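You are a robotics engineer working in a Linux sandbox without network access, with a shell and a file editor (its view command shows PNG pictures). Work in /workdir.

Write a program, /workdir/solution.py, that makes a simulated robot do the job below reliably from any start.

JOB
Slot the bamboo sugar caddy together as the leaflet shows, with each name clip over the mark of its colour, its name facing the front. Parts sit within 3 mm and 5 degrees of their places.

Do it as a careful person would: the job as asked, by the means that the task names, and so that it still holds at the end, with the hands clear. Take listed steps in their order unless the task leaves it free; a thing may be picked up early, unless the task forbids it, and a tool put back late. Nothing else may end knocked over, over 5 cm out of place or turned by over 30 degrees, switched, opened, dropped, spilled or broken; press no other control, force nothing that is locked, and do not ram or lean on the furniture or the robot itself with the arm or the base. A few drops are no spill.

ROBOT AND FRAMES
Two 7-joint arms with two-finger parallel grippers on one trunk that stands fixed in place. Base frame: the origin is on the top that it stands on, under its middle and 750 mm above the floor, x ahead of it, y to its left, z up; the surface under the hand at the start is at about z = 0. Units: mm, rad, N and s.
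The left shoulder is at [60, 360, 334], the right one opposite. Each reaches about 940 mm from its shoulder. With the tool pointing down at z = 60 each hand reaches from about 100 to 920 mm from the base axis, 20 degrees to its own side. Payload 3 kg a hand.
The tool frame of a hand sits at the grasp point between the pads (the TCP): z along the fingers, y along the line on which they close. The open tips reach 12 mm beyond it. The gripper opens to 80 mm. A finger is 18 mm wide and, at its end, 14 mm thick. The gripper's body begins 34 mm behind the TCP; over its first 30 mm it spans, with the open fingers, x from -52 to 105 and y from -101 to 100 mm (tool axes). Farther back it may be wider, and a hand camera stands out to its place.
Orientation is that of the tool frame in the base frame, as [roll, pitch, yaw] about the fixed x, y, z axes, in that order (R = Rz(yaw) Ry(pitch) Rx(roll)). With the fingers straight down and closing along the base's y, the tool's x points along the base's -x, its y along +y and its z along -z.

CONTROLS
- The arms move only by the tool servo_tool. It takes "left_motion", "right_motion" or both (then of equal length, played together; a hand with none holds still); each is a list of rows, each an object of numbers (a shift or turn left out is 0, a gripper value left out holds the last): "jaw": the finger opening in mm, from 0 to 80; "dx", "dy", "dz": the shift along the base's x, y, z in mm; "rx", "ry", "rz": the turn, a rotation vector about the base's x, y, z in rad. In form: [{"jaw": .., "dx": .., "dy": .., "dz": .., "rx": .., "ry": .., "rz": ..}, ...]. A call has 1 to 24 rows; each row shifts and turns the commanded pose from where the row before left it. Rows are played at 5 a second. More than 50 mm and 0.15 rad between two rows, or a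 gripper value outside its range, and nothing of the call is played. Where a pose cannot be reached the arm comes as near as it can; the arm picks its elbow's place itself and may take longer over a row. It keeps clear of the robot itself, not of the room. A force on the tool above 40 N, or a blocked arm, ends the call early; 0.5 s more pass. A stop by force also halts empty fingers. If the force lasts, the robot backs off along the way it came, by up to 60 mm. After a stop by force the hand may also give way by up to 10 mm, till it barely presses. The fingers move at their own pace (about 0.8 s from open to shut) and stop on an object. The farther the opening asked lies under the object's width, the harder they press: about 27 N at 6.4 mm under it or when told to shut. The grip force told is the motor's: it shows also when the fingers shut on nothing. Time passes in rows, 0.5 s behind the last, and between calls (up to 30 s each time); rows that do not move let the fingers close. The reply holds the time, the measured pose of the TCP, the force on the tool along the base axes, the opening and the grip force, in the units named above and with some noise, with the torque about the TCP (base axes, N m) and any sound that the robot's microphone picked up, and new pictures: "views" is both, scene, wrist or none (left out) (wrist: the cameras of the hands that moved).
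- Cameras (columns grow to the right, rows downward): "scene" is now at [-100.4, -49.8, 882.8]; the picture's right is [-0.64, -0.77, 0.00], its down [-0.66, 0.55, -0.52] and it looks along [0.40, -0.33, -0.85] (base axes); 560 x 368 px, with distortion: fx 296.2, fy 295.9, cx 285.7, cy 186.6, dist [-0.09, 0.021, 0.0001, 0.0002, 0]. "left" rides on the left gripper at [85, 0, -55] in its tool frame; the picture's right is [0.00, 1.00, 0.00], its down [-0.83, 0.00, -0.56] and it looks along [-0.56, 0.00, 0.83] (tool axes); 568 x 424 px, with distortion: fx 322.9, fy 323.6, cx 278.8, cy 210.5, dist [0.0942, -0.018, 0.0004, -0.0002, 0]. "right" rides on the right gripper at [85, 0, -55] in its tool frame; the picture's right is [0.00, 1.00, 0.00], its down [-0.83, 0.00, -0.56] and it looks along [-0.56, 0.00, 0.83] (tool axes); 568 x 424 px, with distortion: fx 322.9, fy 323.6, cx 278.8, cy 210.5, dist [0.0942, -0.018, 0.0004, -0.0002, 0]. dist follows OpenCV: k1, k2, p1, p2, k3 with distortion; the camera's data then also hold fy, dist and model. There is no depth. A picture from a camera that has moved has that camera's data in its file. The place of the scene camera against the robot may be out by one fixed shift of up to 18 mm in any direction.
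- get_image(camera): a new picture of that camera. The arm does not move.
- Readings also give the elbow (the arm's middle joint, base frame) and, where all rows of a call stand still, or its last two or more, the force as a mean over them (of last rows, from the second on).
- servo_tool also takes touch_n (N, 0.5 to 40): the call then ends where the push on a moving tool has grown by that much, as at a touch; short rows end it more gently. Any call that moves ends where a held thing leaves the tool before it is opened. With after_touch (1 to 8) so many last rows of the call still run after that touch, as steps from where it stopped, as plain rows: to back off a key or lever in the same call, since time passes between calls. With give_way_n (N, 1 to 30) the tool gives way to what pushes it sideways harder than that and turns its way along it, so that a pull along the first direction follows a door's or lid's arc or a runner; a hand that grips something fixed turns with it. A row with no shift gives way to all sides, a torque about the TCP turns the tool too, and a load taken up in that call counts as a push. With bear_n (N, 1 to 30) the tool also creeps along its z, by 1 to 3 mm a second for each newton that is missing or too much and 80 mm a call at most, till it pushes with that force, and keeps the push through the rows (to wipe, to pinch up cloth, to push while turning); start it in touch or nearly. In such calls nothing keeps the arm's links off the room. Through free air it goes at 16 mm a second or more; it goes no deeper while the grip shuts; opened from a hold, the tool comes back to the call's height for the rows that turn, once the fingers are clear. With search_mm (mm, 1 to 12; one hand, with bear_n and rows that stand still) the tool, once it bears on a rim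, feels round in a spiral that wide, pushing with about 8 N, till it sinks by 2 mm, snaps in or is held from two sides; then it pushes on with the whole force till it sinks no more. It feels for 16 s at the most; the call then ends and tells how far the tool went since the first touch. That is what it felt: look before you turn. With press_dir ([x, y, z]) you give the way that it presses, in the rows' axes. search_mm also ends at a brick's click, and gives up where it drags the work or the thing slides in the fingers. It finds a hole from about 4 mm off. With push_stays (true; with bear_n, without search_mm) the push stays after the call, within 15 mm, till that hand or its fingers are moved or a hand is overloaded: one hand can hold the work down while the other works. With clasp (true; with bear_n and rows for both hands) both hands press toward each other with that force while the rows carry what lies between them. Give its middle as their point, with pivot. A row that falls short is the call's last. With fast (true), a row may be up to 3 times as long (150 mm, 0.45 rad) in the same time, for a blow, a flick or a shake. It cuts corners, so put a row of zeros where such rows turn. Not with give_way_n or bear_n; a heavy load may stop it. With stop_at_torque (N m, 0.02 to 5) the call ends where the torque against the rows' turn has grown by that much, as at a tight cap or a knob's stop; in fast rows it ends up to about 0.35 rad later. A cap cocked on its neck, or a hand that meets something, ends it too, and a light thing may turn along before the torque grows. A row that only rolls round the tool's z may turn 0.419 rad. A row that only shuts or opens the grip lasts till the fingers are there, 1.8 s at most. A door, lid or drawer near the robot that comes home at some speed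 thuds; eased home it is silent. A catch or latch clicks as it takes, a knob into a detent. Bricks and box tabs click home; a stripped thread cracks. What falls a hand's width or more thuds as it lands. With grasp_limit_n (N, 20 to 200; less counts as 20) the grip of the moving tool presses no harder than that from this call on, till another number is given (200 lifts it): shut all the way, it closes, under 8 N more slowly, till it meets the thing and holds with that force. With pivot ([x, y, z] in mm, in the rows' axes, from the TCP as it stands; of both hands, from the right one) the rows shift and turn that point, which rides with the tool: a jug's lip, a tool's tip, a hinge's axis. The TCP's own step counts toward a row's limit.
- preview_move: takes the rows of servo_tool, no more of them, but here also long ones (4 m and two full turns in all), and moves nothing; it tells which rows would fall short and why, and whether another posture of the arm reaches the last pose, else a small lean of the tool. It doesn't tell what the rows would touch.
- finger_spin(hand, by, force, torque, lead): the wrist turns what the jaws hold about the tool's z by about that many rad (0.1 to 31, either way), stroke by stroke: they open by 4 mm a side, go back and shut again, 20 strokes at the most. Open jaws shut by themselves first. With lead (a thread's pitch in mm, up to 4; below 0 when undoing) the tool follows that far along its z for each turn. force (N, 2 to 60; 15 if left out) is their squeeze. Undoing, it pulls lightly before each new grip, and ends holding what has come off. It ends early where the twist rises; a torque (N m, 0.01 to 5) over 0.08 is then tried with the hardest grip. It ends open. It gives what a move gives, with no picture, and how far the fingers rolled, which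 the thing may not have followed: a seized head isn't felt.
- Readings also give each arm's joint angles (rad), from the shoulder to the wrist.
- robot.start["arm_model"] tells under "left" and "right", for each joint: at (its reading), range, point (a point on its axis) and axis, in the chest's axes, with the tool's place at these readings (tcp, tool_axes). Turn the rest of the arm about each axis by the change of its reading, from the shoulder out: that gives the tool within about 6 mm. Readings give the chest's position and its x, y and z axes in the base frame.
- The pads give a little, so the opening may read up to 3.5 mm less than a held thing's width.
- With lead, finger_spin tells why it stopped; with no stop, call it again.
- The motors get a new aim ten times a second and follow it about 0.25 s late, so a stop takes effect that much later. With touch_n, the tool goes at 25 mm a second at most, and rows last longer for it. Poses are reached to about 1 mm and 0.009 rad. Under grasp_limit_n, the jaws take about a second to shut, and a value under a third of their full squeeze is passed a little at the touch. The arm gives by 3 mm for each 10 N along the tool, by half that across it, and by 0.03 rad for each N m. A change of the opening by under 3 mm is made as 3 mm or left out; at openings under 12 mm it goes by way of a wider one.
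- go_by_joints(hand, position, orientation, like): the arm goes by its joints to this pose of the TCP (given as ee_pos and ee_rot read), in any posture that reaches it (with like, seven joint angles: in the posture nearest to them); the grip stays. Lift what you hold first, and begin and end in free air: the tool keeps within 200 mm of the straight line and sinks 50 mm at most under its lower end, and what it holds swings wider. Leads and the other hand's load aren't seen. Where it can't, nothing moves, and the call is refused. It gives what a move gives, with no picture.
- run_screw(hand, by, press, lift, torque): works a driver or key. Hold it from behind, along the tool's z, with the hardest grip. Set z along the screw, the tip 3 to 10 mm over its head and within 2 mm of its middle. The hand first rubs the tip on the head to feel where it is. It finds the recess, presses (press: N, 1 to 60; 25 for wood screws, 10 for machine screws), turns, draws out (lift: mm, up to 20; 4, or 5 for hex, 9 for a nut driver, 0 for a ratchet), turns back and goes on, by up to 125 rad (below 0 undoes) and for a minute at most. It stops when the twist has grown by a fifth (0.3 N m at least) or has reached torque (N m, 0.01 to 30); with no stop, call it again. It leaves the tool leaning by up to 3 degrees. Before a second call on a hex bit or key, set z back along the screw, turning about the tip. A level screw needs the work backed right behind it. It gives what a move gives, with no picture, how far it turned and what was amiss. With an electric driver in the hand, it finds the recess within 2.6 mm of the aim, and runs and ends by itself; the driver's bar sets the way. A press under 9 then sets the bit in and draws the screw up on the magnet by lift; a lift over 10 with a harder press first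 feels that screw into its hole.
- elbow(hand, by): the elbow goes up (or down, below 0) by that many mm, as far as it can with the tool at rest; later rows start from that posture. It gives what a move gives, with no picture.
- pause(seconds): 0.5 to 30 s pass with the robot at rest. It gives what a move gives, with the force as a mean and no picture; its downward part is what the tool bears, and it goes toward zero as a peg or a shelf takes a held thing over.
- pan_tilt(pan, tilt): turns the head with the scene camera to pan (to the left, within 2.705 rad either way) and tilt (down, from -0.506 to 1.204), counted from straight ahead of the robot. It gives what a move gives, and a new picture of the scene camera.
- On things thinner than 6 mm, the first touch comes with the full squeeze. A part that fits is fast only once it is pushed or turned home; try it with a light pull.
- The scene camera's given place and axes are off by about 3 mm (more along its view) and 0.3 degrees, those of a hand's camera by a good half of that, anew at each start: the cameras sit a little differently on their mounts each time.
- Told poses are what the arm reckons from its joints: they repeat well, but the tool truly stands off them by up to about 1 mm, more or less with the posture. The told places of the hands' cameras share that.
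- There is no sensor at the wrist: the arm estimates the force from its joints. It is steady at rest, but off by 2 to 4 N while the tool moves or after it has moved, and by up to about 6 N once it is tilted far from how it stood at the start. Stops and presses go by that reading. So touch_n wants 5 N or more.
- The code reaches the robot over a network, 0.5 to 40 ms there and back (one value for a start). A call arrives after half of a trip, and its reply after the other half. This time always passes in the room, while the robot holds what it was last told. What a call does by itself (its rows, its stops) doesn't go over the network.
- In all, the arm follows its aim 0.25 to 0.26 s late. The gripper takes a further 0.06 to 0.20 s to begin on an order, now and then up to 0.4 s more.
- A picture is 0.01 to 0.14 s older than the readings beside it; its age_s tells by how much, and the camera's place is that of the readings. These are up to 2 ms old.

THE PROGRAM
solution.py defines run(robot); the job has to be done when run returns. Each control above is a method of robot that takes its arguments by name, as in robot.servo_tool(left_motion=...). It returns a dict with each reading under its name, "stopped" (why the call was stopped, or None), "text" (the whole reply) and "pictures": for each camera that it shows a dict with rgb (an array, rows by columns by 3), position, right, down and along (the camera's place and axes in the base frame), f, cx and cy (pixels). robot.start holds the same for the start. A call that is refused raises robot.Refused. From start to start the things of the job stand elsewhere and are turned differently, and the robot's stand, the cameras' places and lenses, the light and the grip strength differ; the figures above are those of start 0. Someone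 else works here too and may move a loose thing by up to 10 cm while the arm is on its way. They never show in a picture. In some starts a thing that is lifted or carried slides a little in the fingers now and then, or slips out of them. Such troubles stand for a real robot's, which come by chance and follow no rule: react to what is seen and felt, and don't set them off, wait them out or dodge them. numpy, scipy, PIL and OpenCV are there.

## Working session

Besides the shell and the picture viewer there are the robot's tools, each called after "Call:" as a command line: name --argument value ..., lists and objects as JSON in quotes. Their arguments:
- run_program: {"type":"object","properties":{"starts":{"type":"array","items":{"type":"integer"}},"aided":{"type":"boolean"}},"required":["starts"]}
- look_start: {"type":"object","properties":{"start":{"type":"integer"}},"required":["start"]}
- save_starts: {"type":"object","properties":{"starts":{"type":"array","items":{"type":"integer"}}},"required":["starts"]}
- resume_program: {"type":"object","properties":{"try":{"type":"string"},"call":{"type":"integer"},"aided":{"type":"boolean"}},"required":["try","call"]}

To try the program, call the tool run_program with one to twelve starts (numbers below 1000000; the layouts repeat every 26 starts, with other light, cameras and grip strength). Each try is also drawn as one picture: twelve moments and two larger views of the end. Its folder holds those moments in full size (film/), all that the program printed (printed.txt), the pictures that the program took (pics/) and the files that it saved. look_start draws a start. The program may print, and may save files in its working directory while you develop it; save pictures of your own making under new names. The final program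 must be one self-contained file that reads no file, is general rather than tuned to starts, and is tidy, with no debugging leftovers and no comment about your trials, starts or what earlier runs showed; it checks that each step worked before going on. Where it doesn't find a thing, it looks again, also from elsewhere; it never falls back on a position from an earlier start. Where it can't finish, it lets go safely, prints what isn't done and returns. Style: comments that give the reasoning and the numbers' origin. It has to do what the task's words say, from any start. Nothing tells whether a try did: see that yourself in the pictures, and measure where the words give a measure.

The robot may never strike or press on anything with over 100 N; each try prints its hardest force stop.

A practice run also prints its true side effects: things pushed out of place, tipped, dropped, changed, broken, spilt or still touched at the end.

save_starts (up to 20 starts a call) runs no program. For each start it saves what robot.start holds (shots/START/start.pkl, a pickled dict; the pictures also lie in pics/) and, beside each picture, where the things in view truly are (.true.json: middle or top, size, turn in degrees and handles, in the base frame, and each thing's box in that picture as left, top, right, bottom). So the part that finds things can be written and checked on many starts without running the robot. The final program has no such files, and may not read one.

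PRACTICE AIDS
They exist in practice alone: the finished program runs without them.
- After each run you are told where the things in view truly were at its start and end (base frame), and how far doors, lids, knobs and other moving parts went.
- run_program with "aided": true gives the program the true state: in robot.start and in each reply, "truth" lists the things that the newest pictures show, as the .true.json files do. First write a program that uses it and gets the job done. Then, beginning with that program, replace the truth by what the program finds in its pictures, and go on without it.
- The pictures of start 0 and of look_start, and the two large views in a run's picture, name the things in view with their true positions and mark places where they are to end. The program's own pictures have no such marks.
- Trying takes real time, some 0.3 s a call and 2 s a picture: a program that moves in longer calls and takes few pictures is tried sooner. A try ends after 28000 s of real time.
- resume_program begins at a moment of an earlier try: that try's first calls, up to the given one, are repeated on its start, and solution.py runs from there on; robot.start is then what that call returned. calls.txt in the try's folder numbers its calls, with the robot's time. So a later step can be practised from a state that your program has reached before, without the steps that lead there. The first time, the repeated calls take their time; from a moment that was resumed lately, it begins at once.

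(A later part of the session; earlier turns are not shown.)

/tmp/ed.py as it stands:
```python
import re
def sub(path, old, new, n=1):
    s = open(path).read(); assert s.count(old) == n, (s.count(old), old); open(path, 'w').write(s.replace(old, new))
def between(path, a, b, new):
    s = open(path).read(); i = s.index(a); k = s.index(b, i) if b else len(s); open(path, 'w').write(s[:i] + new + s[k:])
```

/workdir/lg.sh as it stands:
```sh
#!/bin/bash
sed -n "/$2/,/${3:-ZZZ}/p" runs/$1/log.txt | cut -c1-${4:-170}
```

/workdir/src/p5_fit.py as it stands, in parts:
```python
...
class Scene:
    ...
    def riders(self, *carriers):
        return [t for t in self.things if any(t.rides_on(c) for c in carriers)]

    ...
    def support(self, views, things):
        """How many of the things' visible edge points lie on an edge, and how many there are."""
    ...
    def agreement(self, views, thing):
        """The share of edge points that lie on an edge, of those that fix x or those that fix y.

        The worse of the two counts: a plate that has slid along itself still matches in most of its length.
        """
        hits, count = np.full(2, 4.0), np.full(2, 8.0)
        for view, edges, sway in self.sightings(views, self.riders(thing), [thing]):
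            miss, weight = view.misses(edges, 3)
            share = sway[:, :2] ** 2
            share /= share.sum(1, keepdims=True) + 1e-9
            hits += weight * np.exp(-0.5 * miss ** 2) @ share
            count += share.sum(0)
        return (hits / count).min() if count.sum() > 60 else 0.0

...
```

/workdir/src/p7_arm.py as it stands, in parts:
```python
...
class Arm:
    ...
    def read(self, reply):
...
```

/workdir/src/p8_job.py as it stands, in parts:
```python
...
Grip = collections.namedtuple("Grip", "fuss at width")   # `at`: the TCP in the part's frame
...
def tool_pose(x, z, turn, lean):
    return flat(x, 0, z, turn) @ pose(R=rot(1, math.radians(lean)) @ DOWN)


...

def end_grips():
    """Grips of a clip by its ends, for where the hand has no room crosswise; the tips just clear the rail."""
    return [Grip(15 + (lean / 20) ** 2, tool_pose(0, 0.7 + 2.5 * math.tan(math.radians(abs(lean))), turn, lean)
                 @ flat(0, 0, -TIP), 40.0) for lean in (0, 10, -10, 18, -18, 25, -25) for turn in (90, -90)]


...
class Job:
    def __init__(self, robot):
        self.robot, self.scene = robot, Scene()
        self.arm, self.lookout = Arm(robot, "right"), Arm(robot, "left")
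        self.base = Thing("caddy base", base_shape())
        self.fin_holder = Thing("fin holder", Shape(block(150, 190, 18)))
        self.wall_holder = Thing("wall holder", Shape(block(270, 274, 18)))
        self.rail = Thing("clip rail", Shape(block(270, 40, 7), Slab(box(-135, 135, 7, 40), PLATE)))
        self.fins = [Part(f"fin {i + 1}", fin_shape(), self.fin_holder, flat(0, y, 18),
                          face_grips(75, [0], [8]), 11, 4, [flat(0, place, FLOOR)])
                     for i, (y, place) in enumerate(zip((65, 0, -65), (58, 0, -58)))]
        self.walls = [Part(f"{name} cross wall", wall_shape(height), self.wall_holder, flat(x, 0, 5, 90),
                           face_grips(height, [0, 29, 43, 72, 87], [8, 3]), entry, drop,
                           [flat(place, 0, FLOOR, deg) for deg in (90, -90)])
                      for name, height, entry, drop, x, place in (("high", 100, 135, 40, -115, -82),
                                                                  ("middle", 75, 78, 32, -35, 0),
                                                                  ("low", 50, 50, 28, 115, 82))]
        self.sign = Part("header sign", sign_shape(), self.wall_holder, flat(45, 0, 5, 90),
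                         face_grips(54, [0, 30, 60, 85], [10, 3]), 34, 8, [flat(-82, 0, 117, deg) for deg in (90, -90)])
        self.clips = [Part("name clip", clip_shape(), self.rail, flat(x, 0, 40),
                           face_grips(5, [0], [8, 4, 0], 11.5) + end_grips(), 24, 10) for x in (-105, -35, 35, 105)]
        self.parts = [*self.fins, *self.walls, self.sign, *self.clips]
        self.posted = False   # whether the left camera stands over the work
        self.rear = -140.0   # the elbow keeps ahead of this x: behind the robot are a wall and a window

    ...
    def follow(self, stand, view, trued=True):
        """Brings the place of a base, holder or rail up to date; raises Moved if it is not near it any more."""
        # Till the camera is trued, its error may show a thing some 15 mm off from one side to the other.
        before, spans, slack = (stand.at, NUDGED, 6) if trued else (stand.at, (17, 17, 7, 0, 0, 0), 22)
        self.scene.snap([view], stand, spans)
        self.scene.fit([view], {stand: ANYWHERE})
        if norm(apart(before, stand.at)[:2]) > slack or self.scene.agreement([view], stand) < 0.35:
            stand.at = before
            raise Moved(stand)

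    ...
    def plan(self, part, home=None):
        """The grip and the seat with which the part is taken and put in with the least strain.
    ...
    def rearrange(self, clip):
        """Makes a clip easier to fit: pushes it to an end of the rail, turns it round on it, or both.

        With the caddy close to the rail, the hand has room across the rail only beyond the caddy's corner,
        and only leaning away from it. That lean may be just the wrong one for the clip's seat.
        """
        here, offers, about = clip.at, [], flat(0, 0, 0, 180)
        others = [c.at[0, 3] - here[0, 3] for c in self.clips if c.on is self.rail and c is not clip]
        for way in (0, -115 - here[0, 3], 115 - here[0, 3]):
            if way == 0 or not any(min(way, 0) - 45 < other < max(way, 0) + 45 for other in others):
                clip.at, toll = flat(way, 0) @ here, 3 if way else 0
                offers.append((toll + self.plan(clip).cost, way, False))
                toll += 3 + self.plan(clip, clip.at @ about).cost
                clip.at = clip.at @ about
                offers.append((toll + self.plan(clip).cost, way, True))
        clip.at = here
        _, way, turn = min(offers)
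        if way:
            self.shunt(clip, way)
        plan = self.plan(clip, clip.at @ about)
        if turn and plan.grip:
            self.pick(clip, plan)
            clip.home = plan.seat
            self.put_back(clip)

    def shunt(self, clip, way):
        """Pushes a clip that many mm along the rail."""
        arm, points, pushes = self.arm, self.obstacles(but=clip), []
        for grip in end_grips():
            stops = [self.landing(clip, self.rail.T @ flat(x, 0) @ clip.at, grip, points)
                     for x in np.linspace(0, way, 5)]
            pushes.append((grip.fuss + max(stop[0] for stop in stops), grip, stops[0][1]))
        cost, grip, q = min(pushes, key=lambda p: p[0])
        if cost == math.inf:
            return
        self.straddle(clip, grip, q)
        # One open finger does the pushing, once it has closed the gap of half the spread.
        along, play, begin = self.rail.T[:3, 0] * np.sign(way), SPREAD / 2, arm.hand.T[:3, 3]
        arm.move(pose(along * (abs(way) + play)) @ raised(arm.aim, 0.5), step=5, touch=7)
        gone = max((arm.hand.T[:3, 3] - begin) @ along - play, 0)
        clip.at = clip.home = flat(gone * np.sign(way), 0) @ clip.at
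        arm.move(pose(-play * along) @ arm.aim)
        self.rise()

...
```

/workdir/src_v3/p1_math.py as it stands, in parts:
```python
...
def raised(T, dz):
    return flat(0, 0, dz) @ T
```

```bash
cd /workdir && ./lg.sh 017_start11 "   clips" "ZZZ" 150 | grep -v "swing\| view \|fit camera\|snap camera" | head -120
```

```text
   clips [(0, -29), (0, 87), (0, -87), (0, 29)]
== plan name clip cost 18.1 fuss 6.6 short 10 [0. 0. 5.] lean 32 w 11.5 2.6s
== rearrange
== plan name clip cost 18.1 fuss 6.6 short 10 [0. 0. 5.] lean 32 w 11.5 2.6s
== plan name clip cost 22.7 fuss 15.0 short 0 [0. 0. 12.7] lean 0 w 40.0 2.4s
== plan name clip cost 3.8 fuss 0.6 short 10 [0. 0. -3.] lean -16 w 11.5 1.4s
== plan name clip cost 7.5 fuss 4.6 short 2 [0. 0. 5.] lean 16 w 11.5 2.5s
== plan name clip cost 0.8 fuss 0.0 short 0 [0. 0. -3.] lean 0 w 11.5 0.4s
== plan name clip cost 3.8 fuss 0.6 short 10 [0. 0. -3.] lean -16 w 11.5 1.7s
== shunt -10.0
   snap clip rail [-1. 1. 0. 0. 0. 0.4]
   fit clip rail [0.6 -0.4 0. 0. 0. -0.2] 0.68of511 agr 0.48 [485.6 -413.6 7.9] 90.3 T [1.6 0.6 0.1] tilt 0/0.0
  move [486.2 -518.6 105.6] err [-0.4 0.3 0. ] [0.1 0. 0.2] F [-1.3 -1.6 -0.6] [0.06, -0.24, -0.17] w 50.5
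   fit clip rail [0.3 -0.2 0.1 0. 0. 0. ] 0.75of217 agr 0.62 [485.8 -413.3 8. ] 90.3 T [1.4 0.8 0. ] tilt 0/0.0
   fit name clip [0. -0.1 -0.3 0.1 0. 0. ] 0.85of56 T [1.4 0.4 0.2] tilt 0/-0.0
   track name clip [0. -0.1 -0.1 0.1 0. 0. ] 0.83 [0.83] T [1.4 0.5 0.3] tilt 0/-0.0 
  move [486.5 -518.4 60.3] 7 err [-0.9 -0.1 0.6] [0.1 -0.1 0.2] F [-1.2 -3.2 0.3] [0.35, -0.07, -0.04] w 50.5
  move [486.6 -533.4 60.8] 7 err [-0.3 -0.1 0.1] [0.1 -0.1 0.2] F [0.5 -1.3 -1.6] [-0.07, -0.07, -0.06] w 50.5
  move [486.6 -528.4 60.8] err [-1.2 -0.2 0.1] [0.1 -0.1 0.2] F [-1.6 -1.2 -1.8] [0.04, -0.44, -0.15] w 50.5
  move [486.6 -528.4 216. ] err [-0.8 -0.2 0.5] [0.1 -0.1 0.2] F [0. -1.9 -1.6] [-0.03, -0.08, -0.14] w 50.5
== plan name clip cost 1.0 fuss 0.0 short 0 [0. 0. -3.] lean 0 w 11.5 0.4s
== plan name clip cost 7.5 fuss 4.6 short 2 [0. 0. 5.] lean 16 w 11.5 2.4s
   fit clip rail [0. -0.1 0.1 0. 0. -0.1] 0.82of477 agr 0.53 [485.9 -413.4 8.1] 90.2 T [1.4 0.9 -0.1] tilt 0/0.0
  move [486.4 -528.4 97.7] err [0. 0.2 -0.5] [0. -0.3 0. ] F [-0.7 -1.4 -0.7] [0.07, -0.09, -0.12] w 21.6
   fit clip rail [0.1 -0.4 0.1 0. 0. -0.2] 0.72of235 agr 0.49 [486.4 -413.3 8.3] 90.0 T [1.3 1.4 -0.3] tilt 0/0.0
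   fit name clip [-0.9 0.1 0.3 -0.1 0. 0. ] 0.76of75 T [1.2 0.3 -0.3] tilt 0/-0.0
   track name clip [-0.1 0. 0.2 0. 0. 0. ] 0.75 [0.75] T [1.3 0.3 -0.5] tilt 0/-0.1 
  move [486.3 -529.3 53.3] 7 err [0. 0.4 -0.1] [0.2 -0.1 -0.1] F [0.1 -0.4 -1.6] [-0.03, 0.04, -0.19] w 21.6
  grip 0 10.8 F [0.1 -0.3 -1.4]
   fit name clip [0. -0.5 0. 0. 0. 0.1] 0.78of55 T [1.3 0.8 -0.5] tilt 0/-0.1
  move [486.3 -529.3 81.3] err [0.5 0.3 0. ] [0.2 -0.1 -0.1] F [0.3 -1.5 -2.2] [0.06, 0.06, -0.04] w 10.8
   track name clip [0.3 0.1 -0.2 0. 0.1 -0.1] 0.77 [0.77] T [1.2 0.2 -0.4] tilt 0/-0.2 
  move [486.3 -529.3 242.1] err [0.4 0. 0. ] [0.2 -0.1 -0.1] F [-1.3 -1.1 -0.8] [-0.05, 0.05, -0.22] w 10.8
   fit caddy base [0.1 -0.3 0.7 0. 0. -0.1] 0.71of1029 agr 0.67 [324.9 -418. 8.6] -86.6 T [-1. 0.2 -0.1] tilt 0/-0.0
   fit name clip [0. -0.3 0. 0. 0. -0.2] 0.62of65 T [0.8 1.4 -1. ] tilt 0/-0.1
   track name clip [1.4 0. -0.5 0. 0.2 -0.1] 0.71 [0.75, 0.65] T [-0.6 1.5 -0.5] tilt 0/-0.2 
  move [299.8 -500.8 114. ] err [0. -0.4 -0.1] [0.2 0.1 0. ] F [0.2 -1.8 -2. ] [-0.03, 0.02, -0.1] w 10.8
   fit caddy base [-0.1 -0.1 -0.2 0. 0. 0. ] 0.70of369 agr 0.68 [324.8 -417.9 8.4] -86.6 T [-0.9 0.3 0.1] tilt 0/0.0
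   fit name clip [0. 0. 0. 0. 0. 0.2] 0.68of64 T [-0.8 1.1 -0.7] tilt 0/-0.1
   track name clip [-0.6 0. 0.2 0. 0.4 0.1] 0.73 [0.73, 0.45] T [-0.1 1.1 -0.9] tilt 0/-0.5 
  move [300.2 -500.7 110.5] err [-0.2 0.3 0.4] [0. -0.2 0.2] F [-1.9 -2.2 1.1] [0.02, -0.37, -0.04] w 10.8
  move [300.2 -500.7 102.5] 15 err [-0.2 0.2 0.9] [0. -0.2 0.2] F [-0.2 -1.9 1.4] [-0.04, -0.17, -0.14] w 10.8
  move [300.2 -500.7 102.5] 15 err [-0.2 0.2 0.9] [0. -0.2 0.2] F [-0.3 -1.9 1.4] [-0.03, -0.18, -0.14] w 10.8
  move [300.2 -500.7 97.5] 15 err [-0.3 -0.2 0.5] [0. -0.2 0.2] F [-0.9 -1.2 1.1] [-0.06, -0.41, -0.13] w 10.8
  move [300.2 -500.7 95.5] 15 err [-0.1 -0.1 0.5] [0. -0.2 0.2] F [-0.9 -1.2 -0.5] [0.03, -0.33, -0.11] w 10.8
  move [300.2 -500.7 81.5] 15 err [-0.3 -0.3 0.9] [0. -0.2 0.2] F [0.2 -2. -0.5] [0.04, 0.08, -0.12] w 10.8
  ENTER True
  grip 20.8 20.8 F [0.2 -2. -0.4]
  move [300.2 -500.7 121.5] err [-0.6 -0.1 0.5] [0. -0.2 0.2] F [-0.5 -3.7 -2.8] [0.38, -0.17, -0.14] w 20.8
   fit caddy base [0. 0. 0.1 0. 0. 0. ] 0.74of536 agr 0.66 [324.8 -418. 8.4] -86.6 T [-0.9 0.3 0.1] tilt 0/0.0
   track name clip [-0.5 0. 0.3 0. 0. -0.1] 0.78 [0.78, 0.0] T [-0.2 1.6 -0.8] tilt 0/-0.0 off 0.6
  move [300.2 -500.7 218.6] err [-0.5 -0.1 0.5] [0. -0.2 0.2] F [0. -1.1 -1.4] [-0.04, -0.02, -0.01] w 20.8
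== plan name clip cost 18.5 fuss 15.0 short 2 [0. 0. 12.7] lean 0 w 40.0 1.4s
== rearrange
== plan name clip cost 18.5 fuss 15.0 short 2 [0. 0. 12.7] lean 0 w 40.0 1.3s
== plan name clip cost 21.8 fuss 15.0 short 0 [0. 0. 12.7] lean 0 w 40.0 1.6s
== plan name clip cost 18.5 fuss 15.0 short 2 [0. 0. 12.7] lean 0 w 40.0 1.6s
== plan name clip cost 0.6 fuss 0.0 short 2 [0. 0. -3.] lean 0 w 11.5 0.3s
== plan name clip cost 1.0 fuss 0.0 short 0 [0. 0. -3.] lean 0 w 11.5 0.4s
== plan name clip cost 0.6 fuss 0.0 short 2 [0. 0. -3.] lean 0 w 11.5 0.3s
== shunt -80.0
   snap clip rail [0. 1. 0. 0. 0. 0.4]
   fit clip rail [-0.3 -0.5 -0.2 0. 0. -0.1] 0.69of513 agr 0.50 [485.9 -413.5 8.1] 90.3 T [1.5 -0.1 -0.1] tilt 0/0.0
  move [486. -448.5 105.8] err [-0.2 0. 0. ] [0. 0. 0.2] F [0.5 -1.4 -0.9] [0.18, -0.03, 0.03] w 50.0
   fit clip rail [0.1 0.5 0.2 0. 0. 0.1] 0.77of172 agr 0.59 [485.3 -413.5 8.3] 90.4 T [1.5 -0.7 -0.3] tilt 0/0.0
   fit name clip [0. -0.2 -0.5 0. 0. 0. ] 0.86of53 T [1.5 -0.2 0.1] tilt 0/0.0
   track name clip [0. -0.1 -0.2 0. 0. 0. ] 0.85 [0.85] T [1.5 -0.1 0.3] tilt 0/0.1 
  move [486. -448.5 60.3] 7 err [-0.1 -0.3 0.5] [0.1 -0.1 0.2] F [0.2 -0.2 0.3] [-0.17, -0.01, -0.14] w 50.0
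  move [486.6 -533.5 60.8] 7 err [-0.8 0. 0. ] [0.1 0. -0.3] F [0. -0.2 -0.9] [-0.03, 0.11, 0.05] w 50.0
  move [486.5 -528.5 60.8] err [-0.7 0. 0. ] [0.1 0. -0.3] F [0.7 -0.3 0.3] [-0.12, -0.04, -0.02] w 50.0
  move [486.5 -528.5 216.5] err [-0.5 -0.1 0.3] [0.1 0. -0.3] F [-1.6 -1. -1.8] [-0.12, -0.38, 0.04] w 50.0
== plan name clip cost 1.7 fuss 0.0 short 0 [0. 0. -3.] lean 0 w 11.5 0.7s
== plan name clip cost 0.9 fuss 0.0 short 2 [0. 0. -3.] lean 0 w 11.5 0.3s
   snap clip rail [0. -1. 0. 0. 0. 0.]
   fit clip rail [0.2 0.2 -0.2 0. 0. -0.2] 0.82of424 agr 0.53 [486.2 -413.2 8.1] 90.2 T [1.2 0.2 -0.1] tilt 0/0.0
  move [487. -528. 89.4] err [-0.2 0.3 -0.1] [0.1 0.3 -0.2] F [-0.3 -1.6 -0.8] [0.15, -0.14, -0.08] w 21.9
   fit clip rail [-0.1 0.2 0.9 0. 0. 0. ] 0.82of288 agr 0.52 [486. -413.3 8.9] 90.2 T [1.3 0. -0.9] tilt 0/0.0
   fit name clip [-1.4 0.1 -0.4 -0.3 0. 0.1] 0.87of75 T [0.5 0.7 0. ] tilt 0/0.0
   track name clip [0. 0. 0. -0.1 0. 0.1] 0.86 [0.86] T [0.5 0.7 0. ] tilt 0/0.0 
  move [486.7 -529.5 44.9] 7 err [0.2 -0.4 0.1] [-0.4 0.2 0. ] F [0.5 -0.9 0.3] [-0.04, 0.01, -0.11] w 21.9
  grip 0 11.1 F [-0.9 -1.2 -0.4]
   fit name clip [0. -0.5 0. 0. 0. 0.4] 0.77of75 T [0.5 0.2 0. ] tilt 0/0.0
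  move [486.7 -529.5 72.9] err [-0.2 -0.5 0. ] [-0.1 -0.3 0. ] F [0.8 -1.6 -2. ] [0.14, -0.12, 0.05] w 11.1
   track name clip [-0.3 0. 0.5 0. 0.5 -0.2] 0.75 [0.75] T [1. 0.9 -1.4] tilt 0/-0.5 
  move [486.7 -529.5 224.4] err [-0.4 0. 0.6] [-0.1 -0.3 0. ] F [1.1 -2.3 -3. ] [0.08, 0.04, -0.11] w 11.1
   fit caddy base [-0.1 0.2 -0.3 0. 0. 0.1] 0.73of485 agr 0.70 [325. -417.9 8.1] -86.5 T [-0.9 0.1 0.4] tilt 0/0.0
   fit name clip [0. -0.5 0. 0. 0. -0.1] 0.63of75 T [0.8 1.1 -0.6] tilt 0/-0.3
   track name clip [1.1 0. 0.4 0. 0. 0.1] 0.80 [0.76, 0.89] T [-0.3 1.1 -1. ] tilt 0/-0.3 
  move [415.2 -493.6 104.8] err [-0.2 0. 0.1] [0. -0.2 0. ] F [-0.8 -1. -0.4] [-0.05, -0.11, -0.11] w 11.1
   fit caddy base [-0.3 -0.2 0.3 0. 0. -0.1] 0.70of278 agr 0.62 [324.7 -417.6 8.4] -86.6 T [-0.6 0.4 0.1] tilt 0/0.0
   fit name clip [0. 0. 0. 0. 0. -0.2] 0.74of71 T [-0.5 1.4 -1.3] tilt 0/0.2
   track name clip [-1. 0. 0.4 0. -0.3 -0.1] 0.78 [0.78, 0.46] T [0.4 1.4 -1.7] tilt 0/0.5 
  move [415.8 -493.5 101.8] err [-0.8 -0.1 -0.6] [0. -0.4 0.1] F [-1.3 -1.8 -0.3] [0.06, -0.03, -0.03] w 11.1
  move [415.8 -493.5 93.8] 15 err [-0.7 -0.1 -0.4] [0.1 0.1 0. ] F [-0.2 -1.8 -0.3] [0.22, 0.09, -0.09] w 11.1
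  move [415.8 -493.5 93.8] 15 err [-0.7 -0.1 -0.4] [0.1 0.1 0. ] F [-0.1 -1.7 -0.3] [0.22, 0.1, -0.1] w 11.1
  move [415.8 -493.5 88.8] 15 err [-0.7 -0.1 -0.1] [0.1 0.1 0. ] F [0.2 -1.9 -2.1] [0.16, 0.14, 0.17] w 11.1
  move [415.8 -493.5 86.8] 15 err [-0.8 -0.1 -0.1] [0.1 0.1 0. ] F [-0.2 -1.8 -1.5] [0.21, -0.16, 0.09] w 11.1
  move [415.8 -493.5 72.8] 15 err [-0.4 -0.2 -0.1] [0.1 0.1 0. ] F [0.5 -1.2 -0.1] [-0.13, 0.01, 0.04] w 11.1
  ENTER True
  grip 21.1 21.1 F [0.5 -1.4 -0.1]
  move [415.8 -493.5 112.8] err [-0.1 0.3 0. ] [0.1 0.1 0. ] F [-1.3 -0.4 -1.3] [-0.09, 0.08, -0.01] w 21.1
   snap caddy base [0. 0. 0. 0. 0. -0.3]
   fit caddy base [0.1 0.1 -0.3 0. 0. 0.2] 0.74of355 agr 0.67 [324.8 -417.8 8.1] -86.7 T [-0.8 0.2 0.4] tilt 0/0.0
   track name clip [-0.2 0. 0.1 -0.1 0. 0.1] 0.89 [0.89, 0.0] T [-0.2 1.6 -0.4] tilt 0/-0.0 off 0.2
  move [415.8 -493.5 216.1] err [-0.1 0. -0.2] [0.1 0.1 0. ] F [-1.3 -1.6 -1.8] [0.0, -0.18, -0.21] w 21.1
== plan name clip cost 24.4 fuss 16.6 short 10 [0. -5.1 12.7] lean 25 w 40.0 1.3s
== rearrange
== plan name clip cost 24.4 fuss 16.6 short 10 [0. -5.1 12.7] lean 25 w 40.0 1.2s
== plan none name clip
== plan none name clip
== plan name clip cost 24.5 fuss 16.6 short 10 [0. -5.1 12.7] lean 25 w 40.0 2.4s
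== plan name clip cost 0.3 fuss 0.0 short 0 [0. 0. -3.] lean 0 w 11.5 0.2s
== plan name clip cost 9.5 fuss 4.6 short 10 [0. 0. 1.] lean 32 w 11.5 2.4s
== shunt -150.0
   fit clip rail [-0.1 -0.3 -0.8 0. 0. 0.2] 0.75of481 agr 0.48 [486.4 -413.4 8.1] 90.4 T [1.4 0.4 -0.1] tilt 0/0.0
  move [489.8 -378.4 106. ] err [-0.2 -0.4 0.1] [-0.1 0. 0.2] F [-0.4 -0.6 -2.1] [-0.04, 0.02, -0.05] w 50.2
   fit clip rail [0.2 -0.4 -0.2 0. 0. 0.1] 0.67of357 agr 0.62 [486.8 -413.2 7.9] 90.4 T [1.2 0.8 0.1] tilt 0/0.0
   fit name clip [-0.1 0. -0.3 0. 0. 0.1] 0.85of56 T [1.3 0.5 0.2] tilt 0/-0.0
   track name clip [0. -0.1 -0.1 0. 0. 0. ] 0.84 [0.84] T [1.3 0.6 0.4] tilt 0/-0.0 
   STOP touch call 345
```

View /workdir/runs/017_start11/film.png

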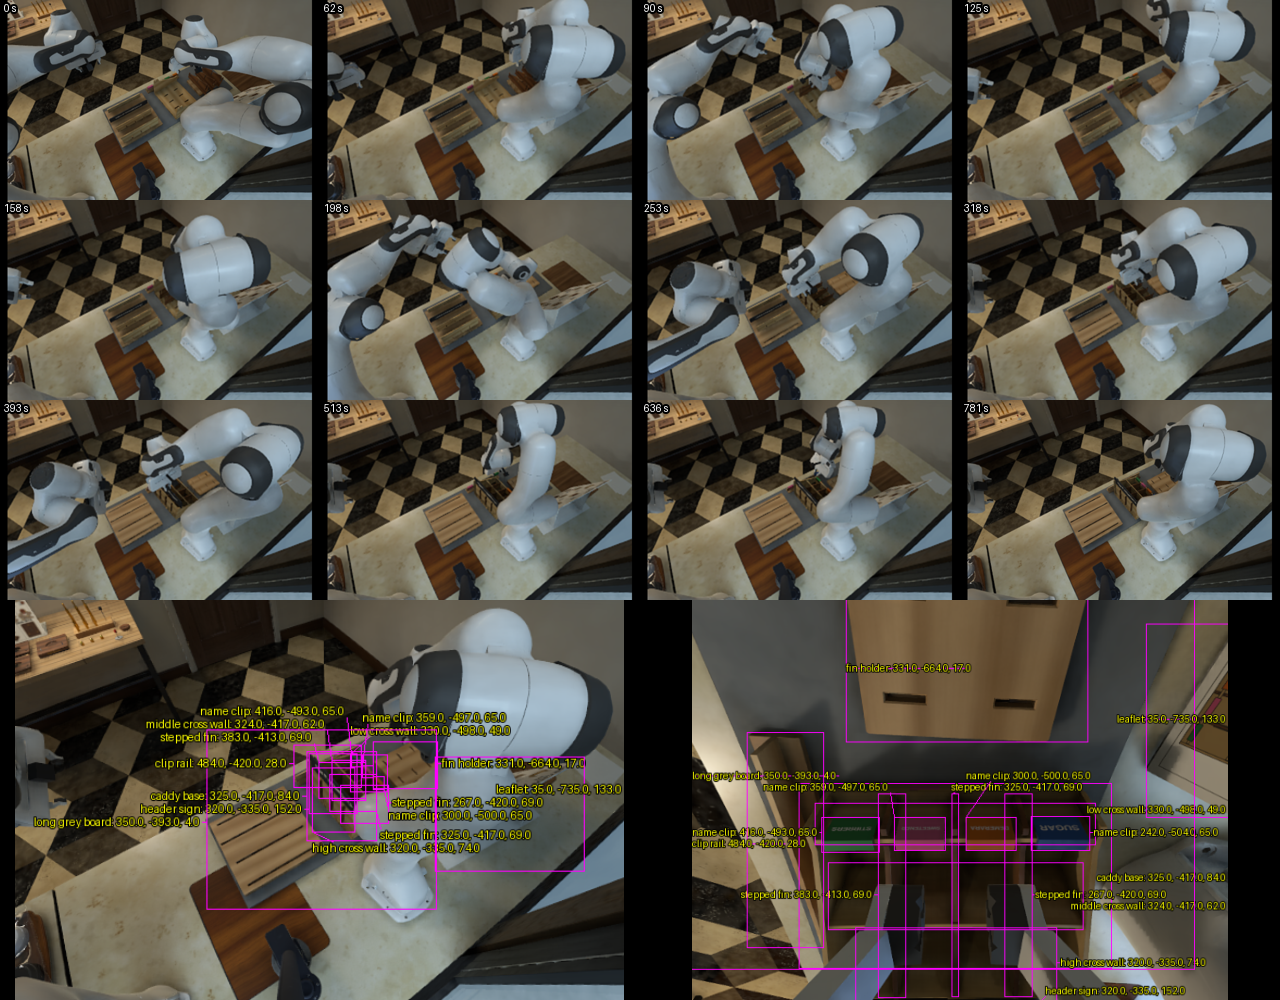

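```bash
cd /workdir && ./lg.sh 017_start11 "shunt -150" "ZZZ" 150 | grep -v "swing\| view \|fit camera\|snap camera" | grep "==\|STOP\|TROUBLE\|rail\|] 7 err\|off " | head -70; echo; ./lg.sh 017_start19 "   clips" "ZZZ" 150 | grep -v "swing\| view \|fit camera\|snap camera" | grep "==\|STOP\|TROUBLE\|] 7 err\|off " | head -70
```

```text
== shunt -150.0
   fit clip rail [-0.1 -0.3 -0.8 0. 0. 0.2] 0.75of481 agr 0.48 [486.4 -413.4 8.1] 90.4 T [1.4 0.4 -0.1] tilt 0/0.0
   fit clip rail [0.2 -0.4 -0.2 0. 0. 0.1] 0.67of357 agr 0.62 [486.8 -413.2 7.9] 90.4 T [1.2 0.8 0.1] tilt 0/0.0
   STOP touch call 345
  move [490.3 -378.3 60.4] 7 err [-0.2 -0.1 0.1] [-0.1 0. -0.2] F [-0.4 -0.8 0.3] [0.01, -0.16, 0.02] w 50.2
  move [491.3 -533.4 61. ] 7 err [-1. 1.2 -0.1] [0.1 0. 0. ] F [-0.2 -1.6 -0.8] [0.06, 0.0, 0.03] w 50.2
== plan name clip cost 1.8 fuss 0.0 short 0 [0. 0. -3.] lean 0 w 11.5 0.6s
   snap clip rail [-4. 1. 0. 0. 0. 0.]
   fit clip rail [0.2 0.2 0.4 0. 0. 0. ] 0.83of369 agr 0.46 [485.6 -417. 8.3] 90.5 T [1. 0.6 -0.3] tilt 0/0.0
   fit clip rail [0.1 0.1 0.3 0. 0. 0. ] 0.84of255 agr 0.57 [485.5 -416.9 8.7] 90.4 T [0.9 0.5 -0.7] tilt 0/0.0
  move [486.5 -528.3 45.2] 7 err [-0.2 -0.3 -0.1] [-0.1 0.1 0. ] F [1.3 -0.9 0.4] [-0.01, 0.01, -0.1] w 21.1
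== put_back
== plan name clip cost 0.5 fuss 0.0 short 0 [-0.3 0.2 -3. ] lean 0 w 11.1 0.0s
   snap clip rail [0. 0. 0. 0. 0. -0.4]
   fit clip rail [0.1 1.1 -0.1 0. 0. 0.6] 0.94of103 agr 0.68 [484.3 -416.8 8.6] 90.7 T [0.8 -0.7 -0.6] tilt 0/0.0
   fit clip rail [0.2 -0.3 0.5 0. 0. -0.1] 0.93of109 agr 0.67 [484.7 -416.6 9.1] 90.6 T [0.6 -0.3 -1.1] tilt 0/0.0
== plan name clip cost 9.5 fuss 4.6 short 10 [0. 0. 1.] lean 32 w 11.5 2.2s
   snap clip rail [-1. 0. 0. 0. 0. -0.]
   fit clip rail [0.3 -0.1 0.4 0. 0. -0.1] 0.94of270 agr 0.65 [484.8 -417.3 9.5] 90.5 T [1.3 -0.2 -1.5] tilt 0/0.0
   fit clip rail [0.2 0.2 -0.2 0. 0. 0. ] 0.94of166 agr 0.73 [484.6 -417.1 9.3] 90.5 T [1.1 -0.4 -1.3] tilt 0/0.0
  move [485.5 -531.1 50. ] 7 err [0.8 0. 0. ] [0.1 0. 0. ] F [-0.3 -1.9 0.6] [-0.09, 0.02, 0.04] w 21.1
   track name clip [-0.8 0.1 0.1 0. 0. 0. ] 0.87 [0.87, 0.0] T [-0.3 0.9 -0.7] tilt 0/-0.0 off 0.8
== plan name clip cost 10.9 fuss 8.0 short 10 [0. 0. 5.] lean 40 w 11.5 1.4s
== rearrange
== plan name clip cost 10.9 fuss 8.0 short 10 [0. 0. 5.] lean 40 w 11.5 1.2s
== plan none name clip
== plan name clip cost 16.4 fuss 8.0 short 10 [0. 0. 5.] lean 40 w 11.5 1.1s
== plan name clip cost 2.9 fuss 2.2 short 2 [0. 0. 1.] lean 8 w 11.5 1.0s
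== plan name clip cost 0.3 fuss 0.0 short 0 [0. 0. -3.] lean 0 w 11.5 0.1s
== plan name clip cost 1.0 fuss 0.2 short 6 [0. 0. -3.] lean 8 w 11.5 0.4s
== plan name clip cost 7.4 fuss 4.6 short 10 [0. 0. 1.] lean 32 w 11.5 1.0s
== plan none name clip
== plan name clip cost 12.5 fuss 4.6 short 10 [0. 0. 1.] lean 32 w 11.5 1.5s
== shunt -220.0
   snap clip rail [1. -2. 0. 0. 0. 0.]
   fit clip rail [0.2 0.3 -0.1 0. 0. -0.1] 0.89of42 agr 0.00 [486.2 -415.9 9.2] 90.4 T [-0.1 1.2 -1.2] tilt 0/0.0
  TROUBLE the clip rail is not where it was
== refind
   search clip rail [485.4 -416.9 8.4] 90.4 0.86 1.3s
== plan name clip cost 10.9 fuss 8.0 short 10 [0. 0. 5.] lean 40 w 11.5 1.6s
== rearrange
== plan name clip cost 10.9 fuss 8.0 short 10 [0. 0. 5.] lean 40 w 11.5 1.5s
== plan none name clip
== plan name clip cost 16.4 fuss 8.0 short 10 [0. 0. 5.] lean 40 w 11.5 1.1s
== plan name clip cost 2.9 fuss 2.2 short 2 [0. 0. 1.] lean 8 w 11.5 0.9s
== plan name clip cost 0.3 fuss 0.0 short 0 [0. 0. -3.] lean 0 w 11.5 0.1s
== plan name clip cost 1.0 fuss 0.2 short 6 [0. 0. -3.] lean 8 w 11.5 0.4s
== plan name clip cost 7.3 fuss 4.6 short 10 [0. 0. 1.] lean 32 w 11.5 1.0s
== plan none name clip
== plan name clip cost 12.5 fuss 4.6 short 10 [0. 0. 1.] lean 32 w 11.5 1.1s
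== shunt -220.0
   snap clip rail [1. 0. 0. 0. 0. -0.4]
   fit clip rail [0. -0.3 0. 0. 0. 0.3] 0.92of51 agr 0.66 [485.7 -415.9 8.4] 90.4 T [-0.1 0.7 -0.4] tilt 0/-0.0
   fit clip rail [0.2 1.2 -1.1 0. 0. 0. ] 0.64of232 agr 0.60 [484.4 -415.7 7.3] 90.3 T [-0.3 -0.6 0.7] tilt 0/-0.0
  move [489.7 -310.6 60.3] 7 err [0.6 0.1 -0.1] [-0.1 0.2 -0.1] F [-1. -0.8 -0.2] [-0.06, -0.14, 0.01] w 50.2
  move [491. -535.6 60.8] 7 err [-1.2 -0.9 0. ] [-0.1 0.2 -0.1] F [0.4 -0.4 -1.3] [0.08, -0.02, -0.22] w 50.2
== plan name clip cost 0.3 fuss 0.0 short 0 [0. 0. -3.] lean 0 w 11.5 0.2s
== plan name clip cost 2.9 fuss 2.2 short 2 [0. 0. 1.] lean 8 w 11.5 1.5s
   snap clip rail [-5. 0. 0. 0. 0. 0.]
   fit clip rail [-0.3 0. 0.7 0. 0. 0. ] 0.81of320 agr 0.49 [484.4 -421.1 8. ] 90.3 T [1.1 0.4 0. ] tilt 0/-0.0
   snap clip rail [0. 0. 0. 0. 0. -0.4]
   fit clip rail [-0.2 0.1 0.7 0. 0. 0.3] 0.61of216 agr 0.48 [484.3 -421.3 8.8] 90.2 T [1.3 0.3 -0.8] tilt 0/-0.0
  move [484.8 -533.1 50.6] 7 err [-0.2 0. -0.3] [-0.1 0.2 0. ] F [0.4 -0.8 -0.5] [0.06, -0.14, -0.14] w 21.3
   track name clip [-0.1 0. 0.3 0.1 0. 0. ] 0.87 [0.87, 0.0] T [0.6 1. -0.7] tilt 0/-0.0 off 0.3
== inspect
   track name clip [-0.2 0.1 0.2 0. 0. 0. ] 0.85 [0.85] T [-0.9 1.7 -0.4] tilt 0/0.0 off 0.3
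   track name clip [0. 0. -0.1 0.1 0. 0. ] 0.69 [0.69] T [-0.9 1.7 -0.2] tilt 0/0.0 off 0.1
   track name clip [-0.7 0. 0. 0. 0. 0. ] 0.73 [0.73] T [-0.5 1.2 -0.2] tilt 0/-0.0 off 0.7
   track name clip [0. -0.1 0.2 0. 0. 0. ] 0.88 [0.88] T [0. 1.3 -0.5] tilt 0/0.0 off 0.2

== plan name clip cost 4.7 fuss 2.0 short 0 [0. 0. 1.] lean 0 w 11.5 1.8s
  move [536.7 -592.1 48.7] 7 err [0.6 -0.4 0.3] [-0.2 0. 0.1] F [-0.8 -0.4 0. ] [-0.09, -0.13, -0.01] w 21.8
   track name clip [0.8 -0.1 0.1 0. 0. -0.1] 0.91 [0.91, 0.0] T [-0.3 0.2 -0.3] tilt 0/-0.0 off 0.8
== plan name clip cost 18.9 fuss 15.2 short 4 [0. -2.1 13. ] lean 10 w 40.0 1.8s
== rearrange
== plan name clip cost 18.9 fuss 15.2 short 4 [0. -2.1 13. ] lean 10 w 40.0 1.6s
== plan none name clip
== plan name clip cost 19.0 fuss 15.2 short 4 [0. 2.1 13. ] lean 10 w 40.0 1.9s
== plan name clip cost 0.6 fuss 0.0 short 2 [0. 0. -3.] lean 0 w 11.5 0.2s
== plan name clip cost 1.1 fuss 0.0 short 0 [0. 0. -3.] lean 0 w 11.5 0.3s
== plan name clip cost 0.6 fuss 0.0 short 2 [0. 0. -3.] lean 0 w 11.5 0.2s
== shunt 80.0
  move [539.6 -522.2 61. ] 7 err [0.2 -0.3 0.1] [-0.2 0. 0.1] F [-0.7 -0.8 0.3] [-0.08, -0.15, -0.02] w 50.3
  move [539. -607.2 61.5] 7 err [0.6 0.3 -0.4] [-0.2 0. 0.1] F [-0.1 -1. 0.4] [0.02, 0.04, -0.05] w 50.3
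== plan name clip cost 1.0 fuss 0.0 short 0 [0. 0. -3.] lean 0 w 11.5 0.4s
== plan name clip cost 0.6 fuss 0.0 short 2 [0. 0. -3.] lean 0 w 11.5 0.2s
  move [536.3 -601.7 45. ] 7 err [0.1 0.4 0.7] [0. 0.1 0.2] F [-1. -1. 0.6] [-0.1, -0.1, 0.11] w 21.1
   track name clip [0.1 -0.1 -0.2 -0.1 0. 0.1] 0.88 [0.88, 0.0] T [-0.2 -0.4 -0.4] tilt 0/0.0 off 0.3
== plan name clip cost 21.7 fuss 15.8 short 8 [0. -3.7 12.9] lean -18 w 40.0 1.8s
== rearrange
== plan name clip cost 21.7 fuss 15.8 short 8 [0. -3.7 12.9] lean -18 w 40.0 1.8s
== plan none name clip
== plan none name clip
== plan name clip cost 8.0 fuss 4.2 short 0 [0. 0. 5.] lean 8 w 11.5 2.1s
== plan name clip cost 4.3 fuss 4.0 short 0 [0. 0. 5.] lean 0 w 11.5 1.4s
== plan name clip cost 4.2 fuss 3.4 short 10 [0. 0. 1.] lean 24 w 11.5 1.8s
== shunt 150.0
  move [541.6 -452.4 60.5] 7 err [0. 0.1 -0.4] [0. -0.1 0.2] F [1. -0.8 1.8] [0.07, 0.11, 0.03] w 50.3
  move [540.7 -607.4 61. ] 7 err [0. 1.5 -0.9] [-0.2 -0.1 0.2] F [-0.2 -0.5 0.5] [-0.05, 0.18, -0.09] w 50.3
== plan name clip cost 4.3 fuss 4.0 short 0 [0. 0. 5.] lean 0 w 11.5 1.3s
== plan name clip cost 8.0 fuss 4.2 short 0 [0. 0. 5.] lean 8 w 11.5 1.8s
  move [535.8 -600.7 53. ] 7 err [-0.6 0.4 -0.4] [-0.1 0.1 0. ] F [-0.8 -1.4 0.1] [0.21, -0.05, -0.02] w 21.4
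   track name clip [-0.5 -0.2 -0.1 0. 0. -0.1] 0.88 [0.88, 0.0] T [-0.6 -0.4 -0.2] tilt 0/-0.0 off 0.6
== plan name clip cost 2.1 fuss 0.6 short 10 [0. 0. -3.] lean 16 w 11.5 0.6s
  move [536.8 -386.9 44.8] 7 err [0.3 0.3 -0.4] [0.1 0.1 -0.1] F [-1.5 -1.2 -0.4] [0.21, -0.16, 0.13] w 21.1
   track name clip [-0.6 -0.1 0.2 -0.1 0. 0. ] 0.81 [0.81, 0.0] T [-0.7 -0.1 -0.6] tilt 0/0.0 off 0.6
== inspect
   track name clip [0.9 0.1 0. 0. 0. 0. ] 0.87 [0.87] T [-0.6 -0.2 -0.3] tilt 0/-0.0 off 0.9
   track name clip [0.2 0.1 -0.1 0. 0. 0. ] 0.74 [0.74] T [-0.8 -0.7 -0.2] tilt 0/0.0 off 0.2
   track name clip [-0.5 0. -0.2 0. 0. 0. ] 0.77 [0.77] T [-0.5 -0.5 0. ] tilt 0/-0.0 off 0.6
   track name clip [-0.4 -0.1 -0.1 0. 0. 0. ] 0.90 [0.9] T [-0.8 0.1 -0.2] tilt 0/0.0 off 0.4
```

```bash
cd /workdir && cat > /tmp/e2.py <<'E'
exec(open('/tmp/ed.py').read())
P='src/p5_fit.py'
sub(P,"return (hits / count).min() if count.sum() > 60 else 0.0","return (hits / count).min()")
P='src/p8_job.py'
sub(P,'''        # Till the camera is trued, its error''','''        if self.scene.support([view], self.scene.riders(stand))[1] < 60:
            return   # too few of its edge points are in sight to tell anything
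        # Till the camera is trued, its error''')
sub(P,'''        plan = self.plan(clip, clip.at @ about)
        if turn and plan.grip:
''','''        if turn and (plan := self.plan(clip, clip.at @ about)).grip:
''')
sub(P,'''def end_grips():
    """Grips of a clip by its ends, for where the hand has no room crosswise; the tips just clear the rail."""
    return [Grip(15 + (lean / 20) ** 2, tool_pose(0, 0.7 + 2.5 * math.tan(math.radians(abs(lean))), turn, lean)
''','''def end_grips(clear):
    """Grips of a clip by its ends, the tips `clear` mm above the rail; a clip stands only 5 mm above it."""
    return [Grip(15 + (lean / 20) ** 2, tool_pose(0, clear + 2.5 * math.tan(math.radians(abs(lean))), turn, lean)
''')
sub(P,"11.5) + end_grips(), 24, 10) for x in (-105, -35, 35, 105)]","11.5) + end_grips(0.7), 24, 10)\n                      for x in (-105, -35, 35, 105)]")
sub(P,"for grip in end_grips():","for grip in end_grips(1.8):   # a tip that rubs on the rail would drag it along")
sub(P," @ raised(arm.aim, 0.5), step=5, touch=7)"," @ arm.aim, step=5, touch=7)")
E
python3 /tmp/e2.py && python3 build.py dev; ls runs/017_start11 | grep -v "^[ov][0-9]"; ls runs/017_start11/pics | head -5; cat runs/017_start11/printed.txt; grep "patch" runs/017_start11/log.txt runs/017_start19/log.txt | cut -d: -f2 | tr '\n' ' '; grep -h "search\|fit camera" runs/017_start19/log.txt | head -6; df -h /workdir | tail -1; du -sh runs
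```

```text
calls.txt
film
film.png
log.txt
pics
printed.txt
solution.py
000_left.json
000_left.png
000_right.json
000_right.png
000_scene.json
All parts were seen in their places.
calls 452 t 780.7 cpu 188
   patch [140.5 69. 23.3] 0.39    patch [156.7 81.5 28. ] 0.02    patch [47. 80.4 39.4] 0.31    patch [40.1 92.1 49.8] 0.03    patch [65.6 74.2 92.8] 0.57    patch [34.5 59.2 95.1] 0.02    patch [154.7 70. 81.6] 0.23    patch [178. 115.1 143.6] 0.03    patch [7.6 13.3 23.1] 0.26    patch [34.5 16.9 5.8] 0.09    patch [36. 15.6 20.1] 0.07    patch [10.3 21.6 9. ] 0.12    patch [107.6 48.2 61.3] 0.25    patch [143. 89.5 118. ] 0.01    patch [31.6 43.9 70.8] 0.58    patch [28.4 50.7 88.2] 0.05    patch [27.6 60.1 28.7] 0.36    patch [30.8 74.1 43.3] 0.03    patch [106. 53.2 15.5] 0.46    patch [127.6 68.3 28. ] 0.02    patch [7.3 14.3 25.2] 0.29    patch [34.3 17.3 6.1] 0.08    patch [29.5 11.8 16. ] 0.08    patch [6.6 17.1 7. ] 0.08    search caddy base [361.3 -497.4 9.3] -97.6 0.68 8.4s
   search wall holder [404. -177.6 8.4] -0.5 0.76 10.8s
   search fin holder [378.5 -737.6 8.6] -0.6 0.71 8.2s
   search clip rail [536.2 -489.2 8.9] -90.6 0.65 6.2s
   fit camera [1.6 1.4 1.2 -0.7 0.3 -4.3] 0.74 of 9755
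   fit camera [0.5 -0.6 -1.2 -1.1 4. -0.7] 0.62 of 850
/dev/vda        252G  4.7G   77G   6% /
3.2G	runs
```

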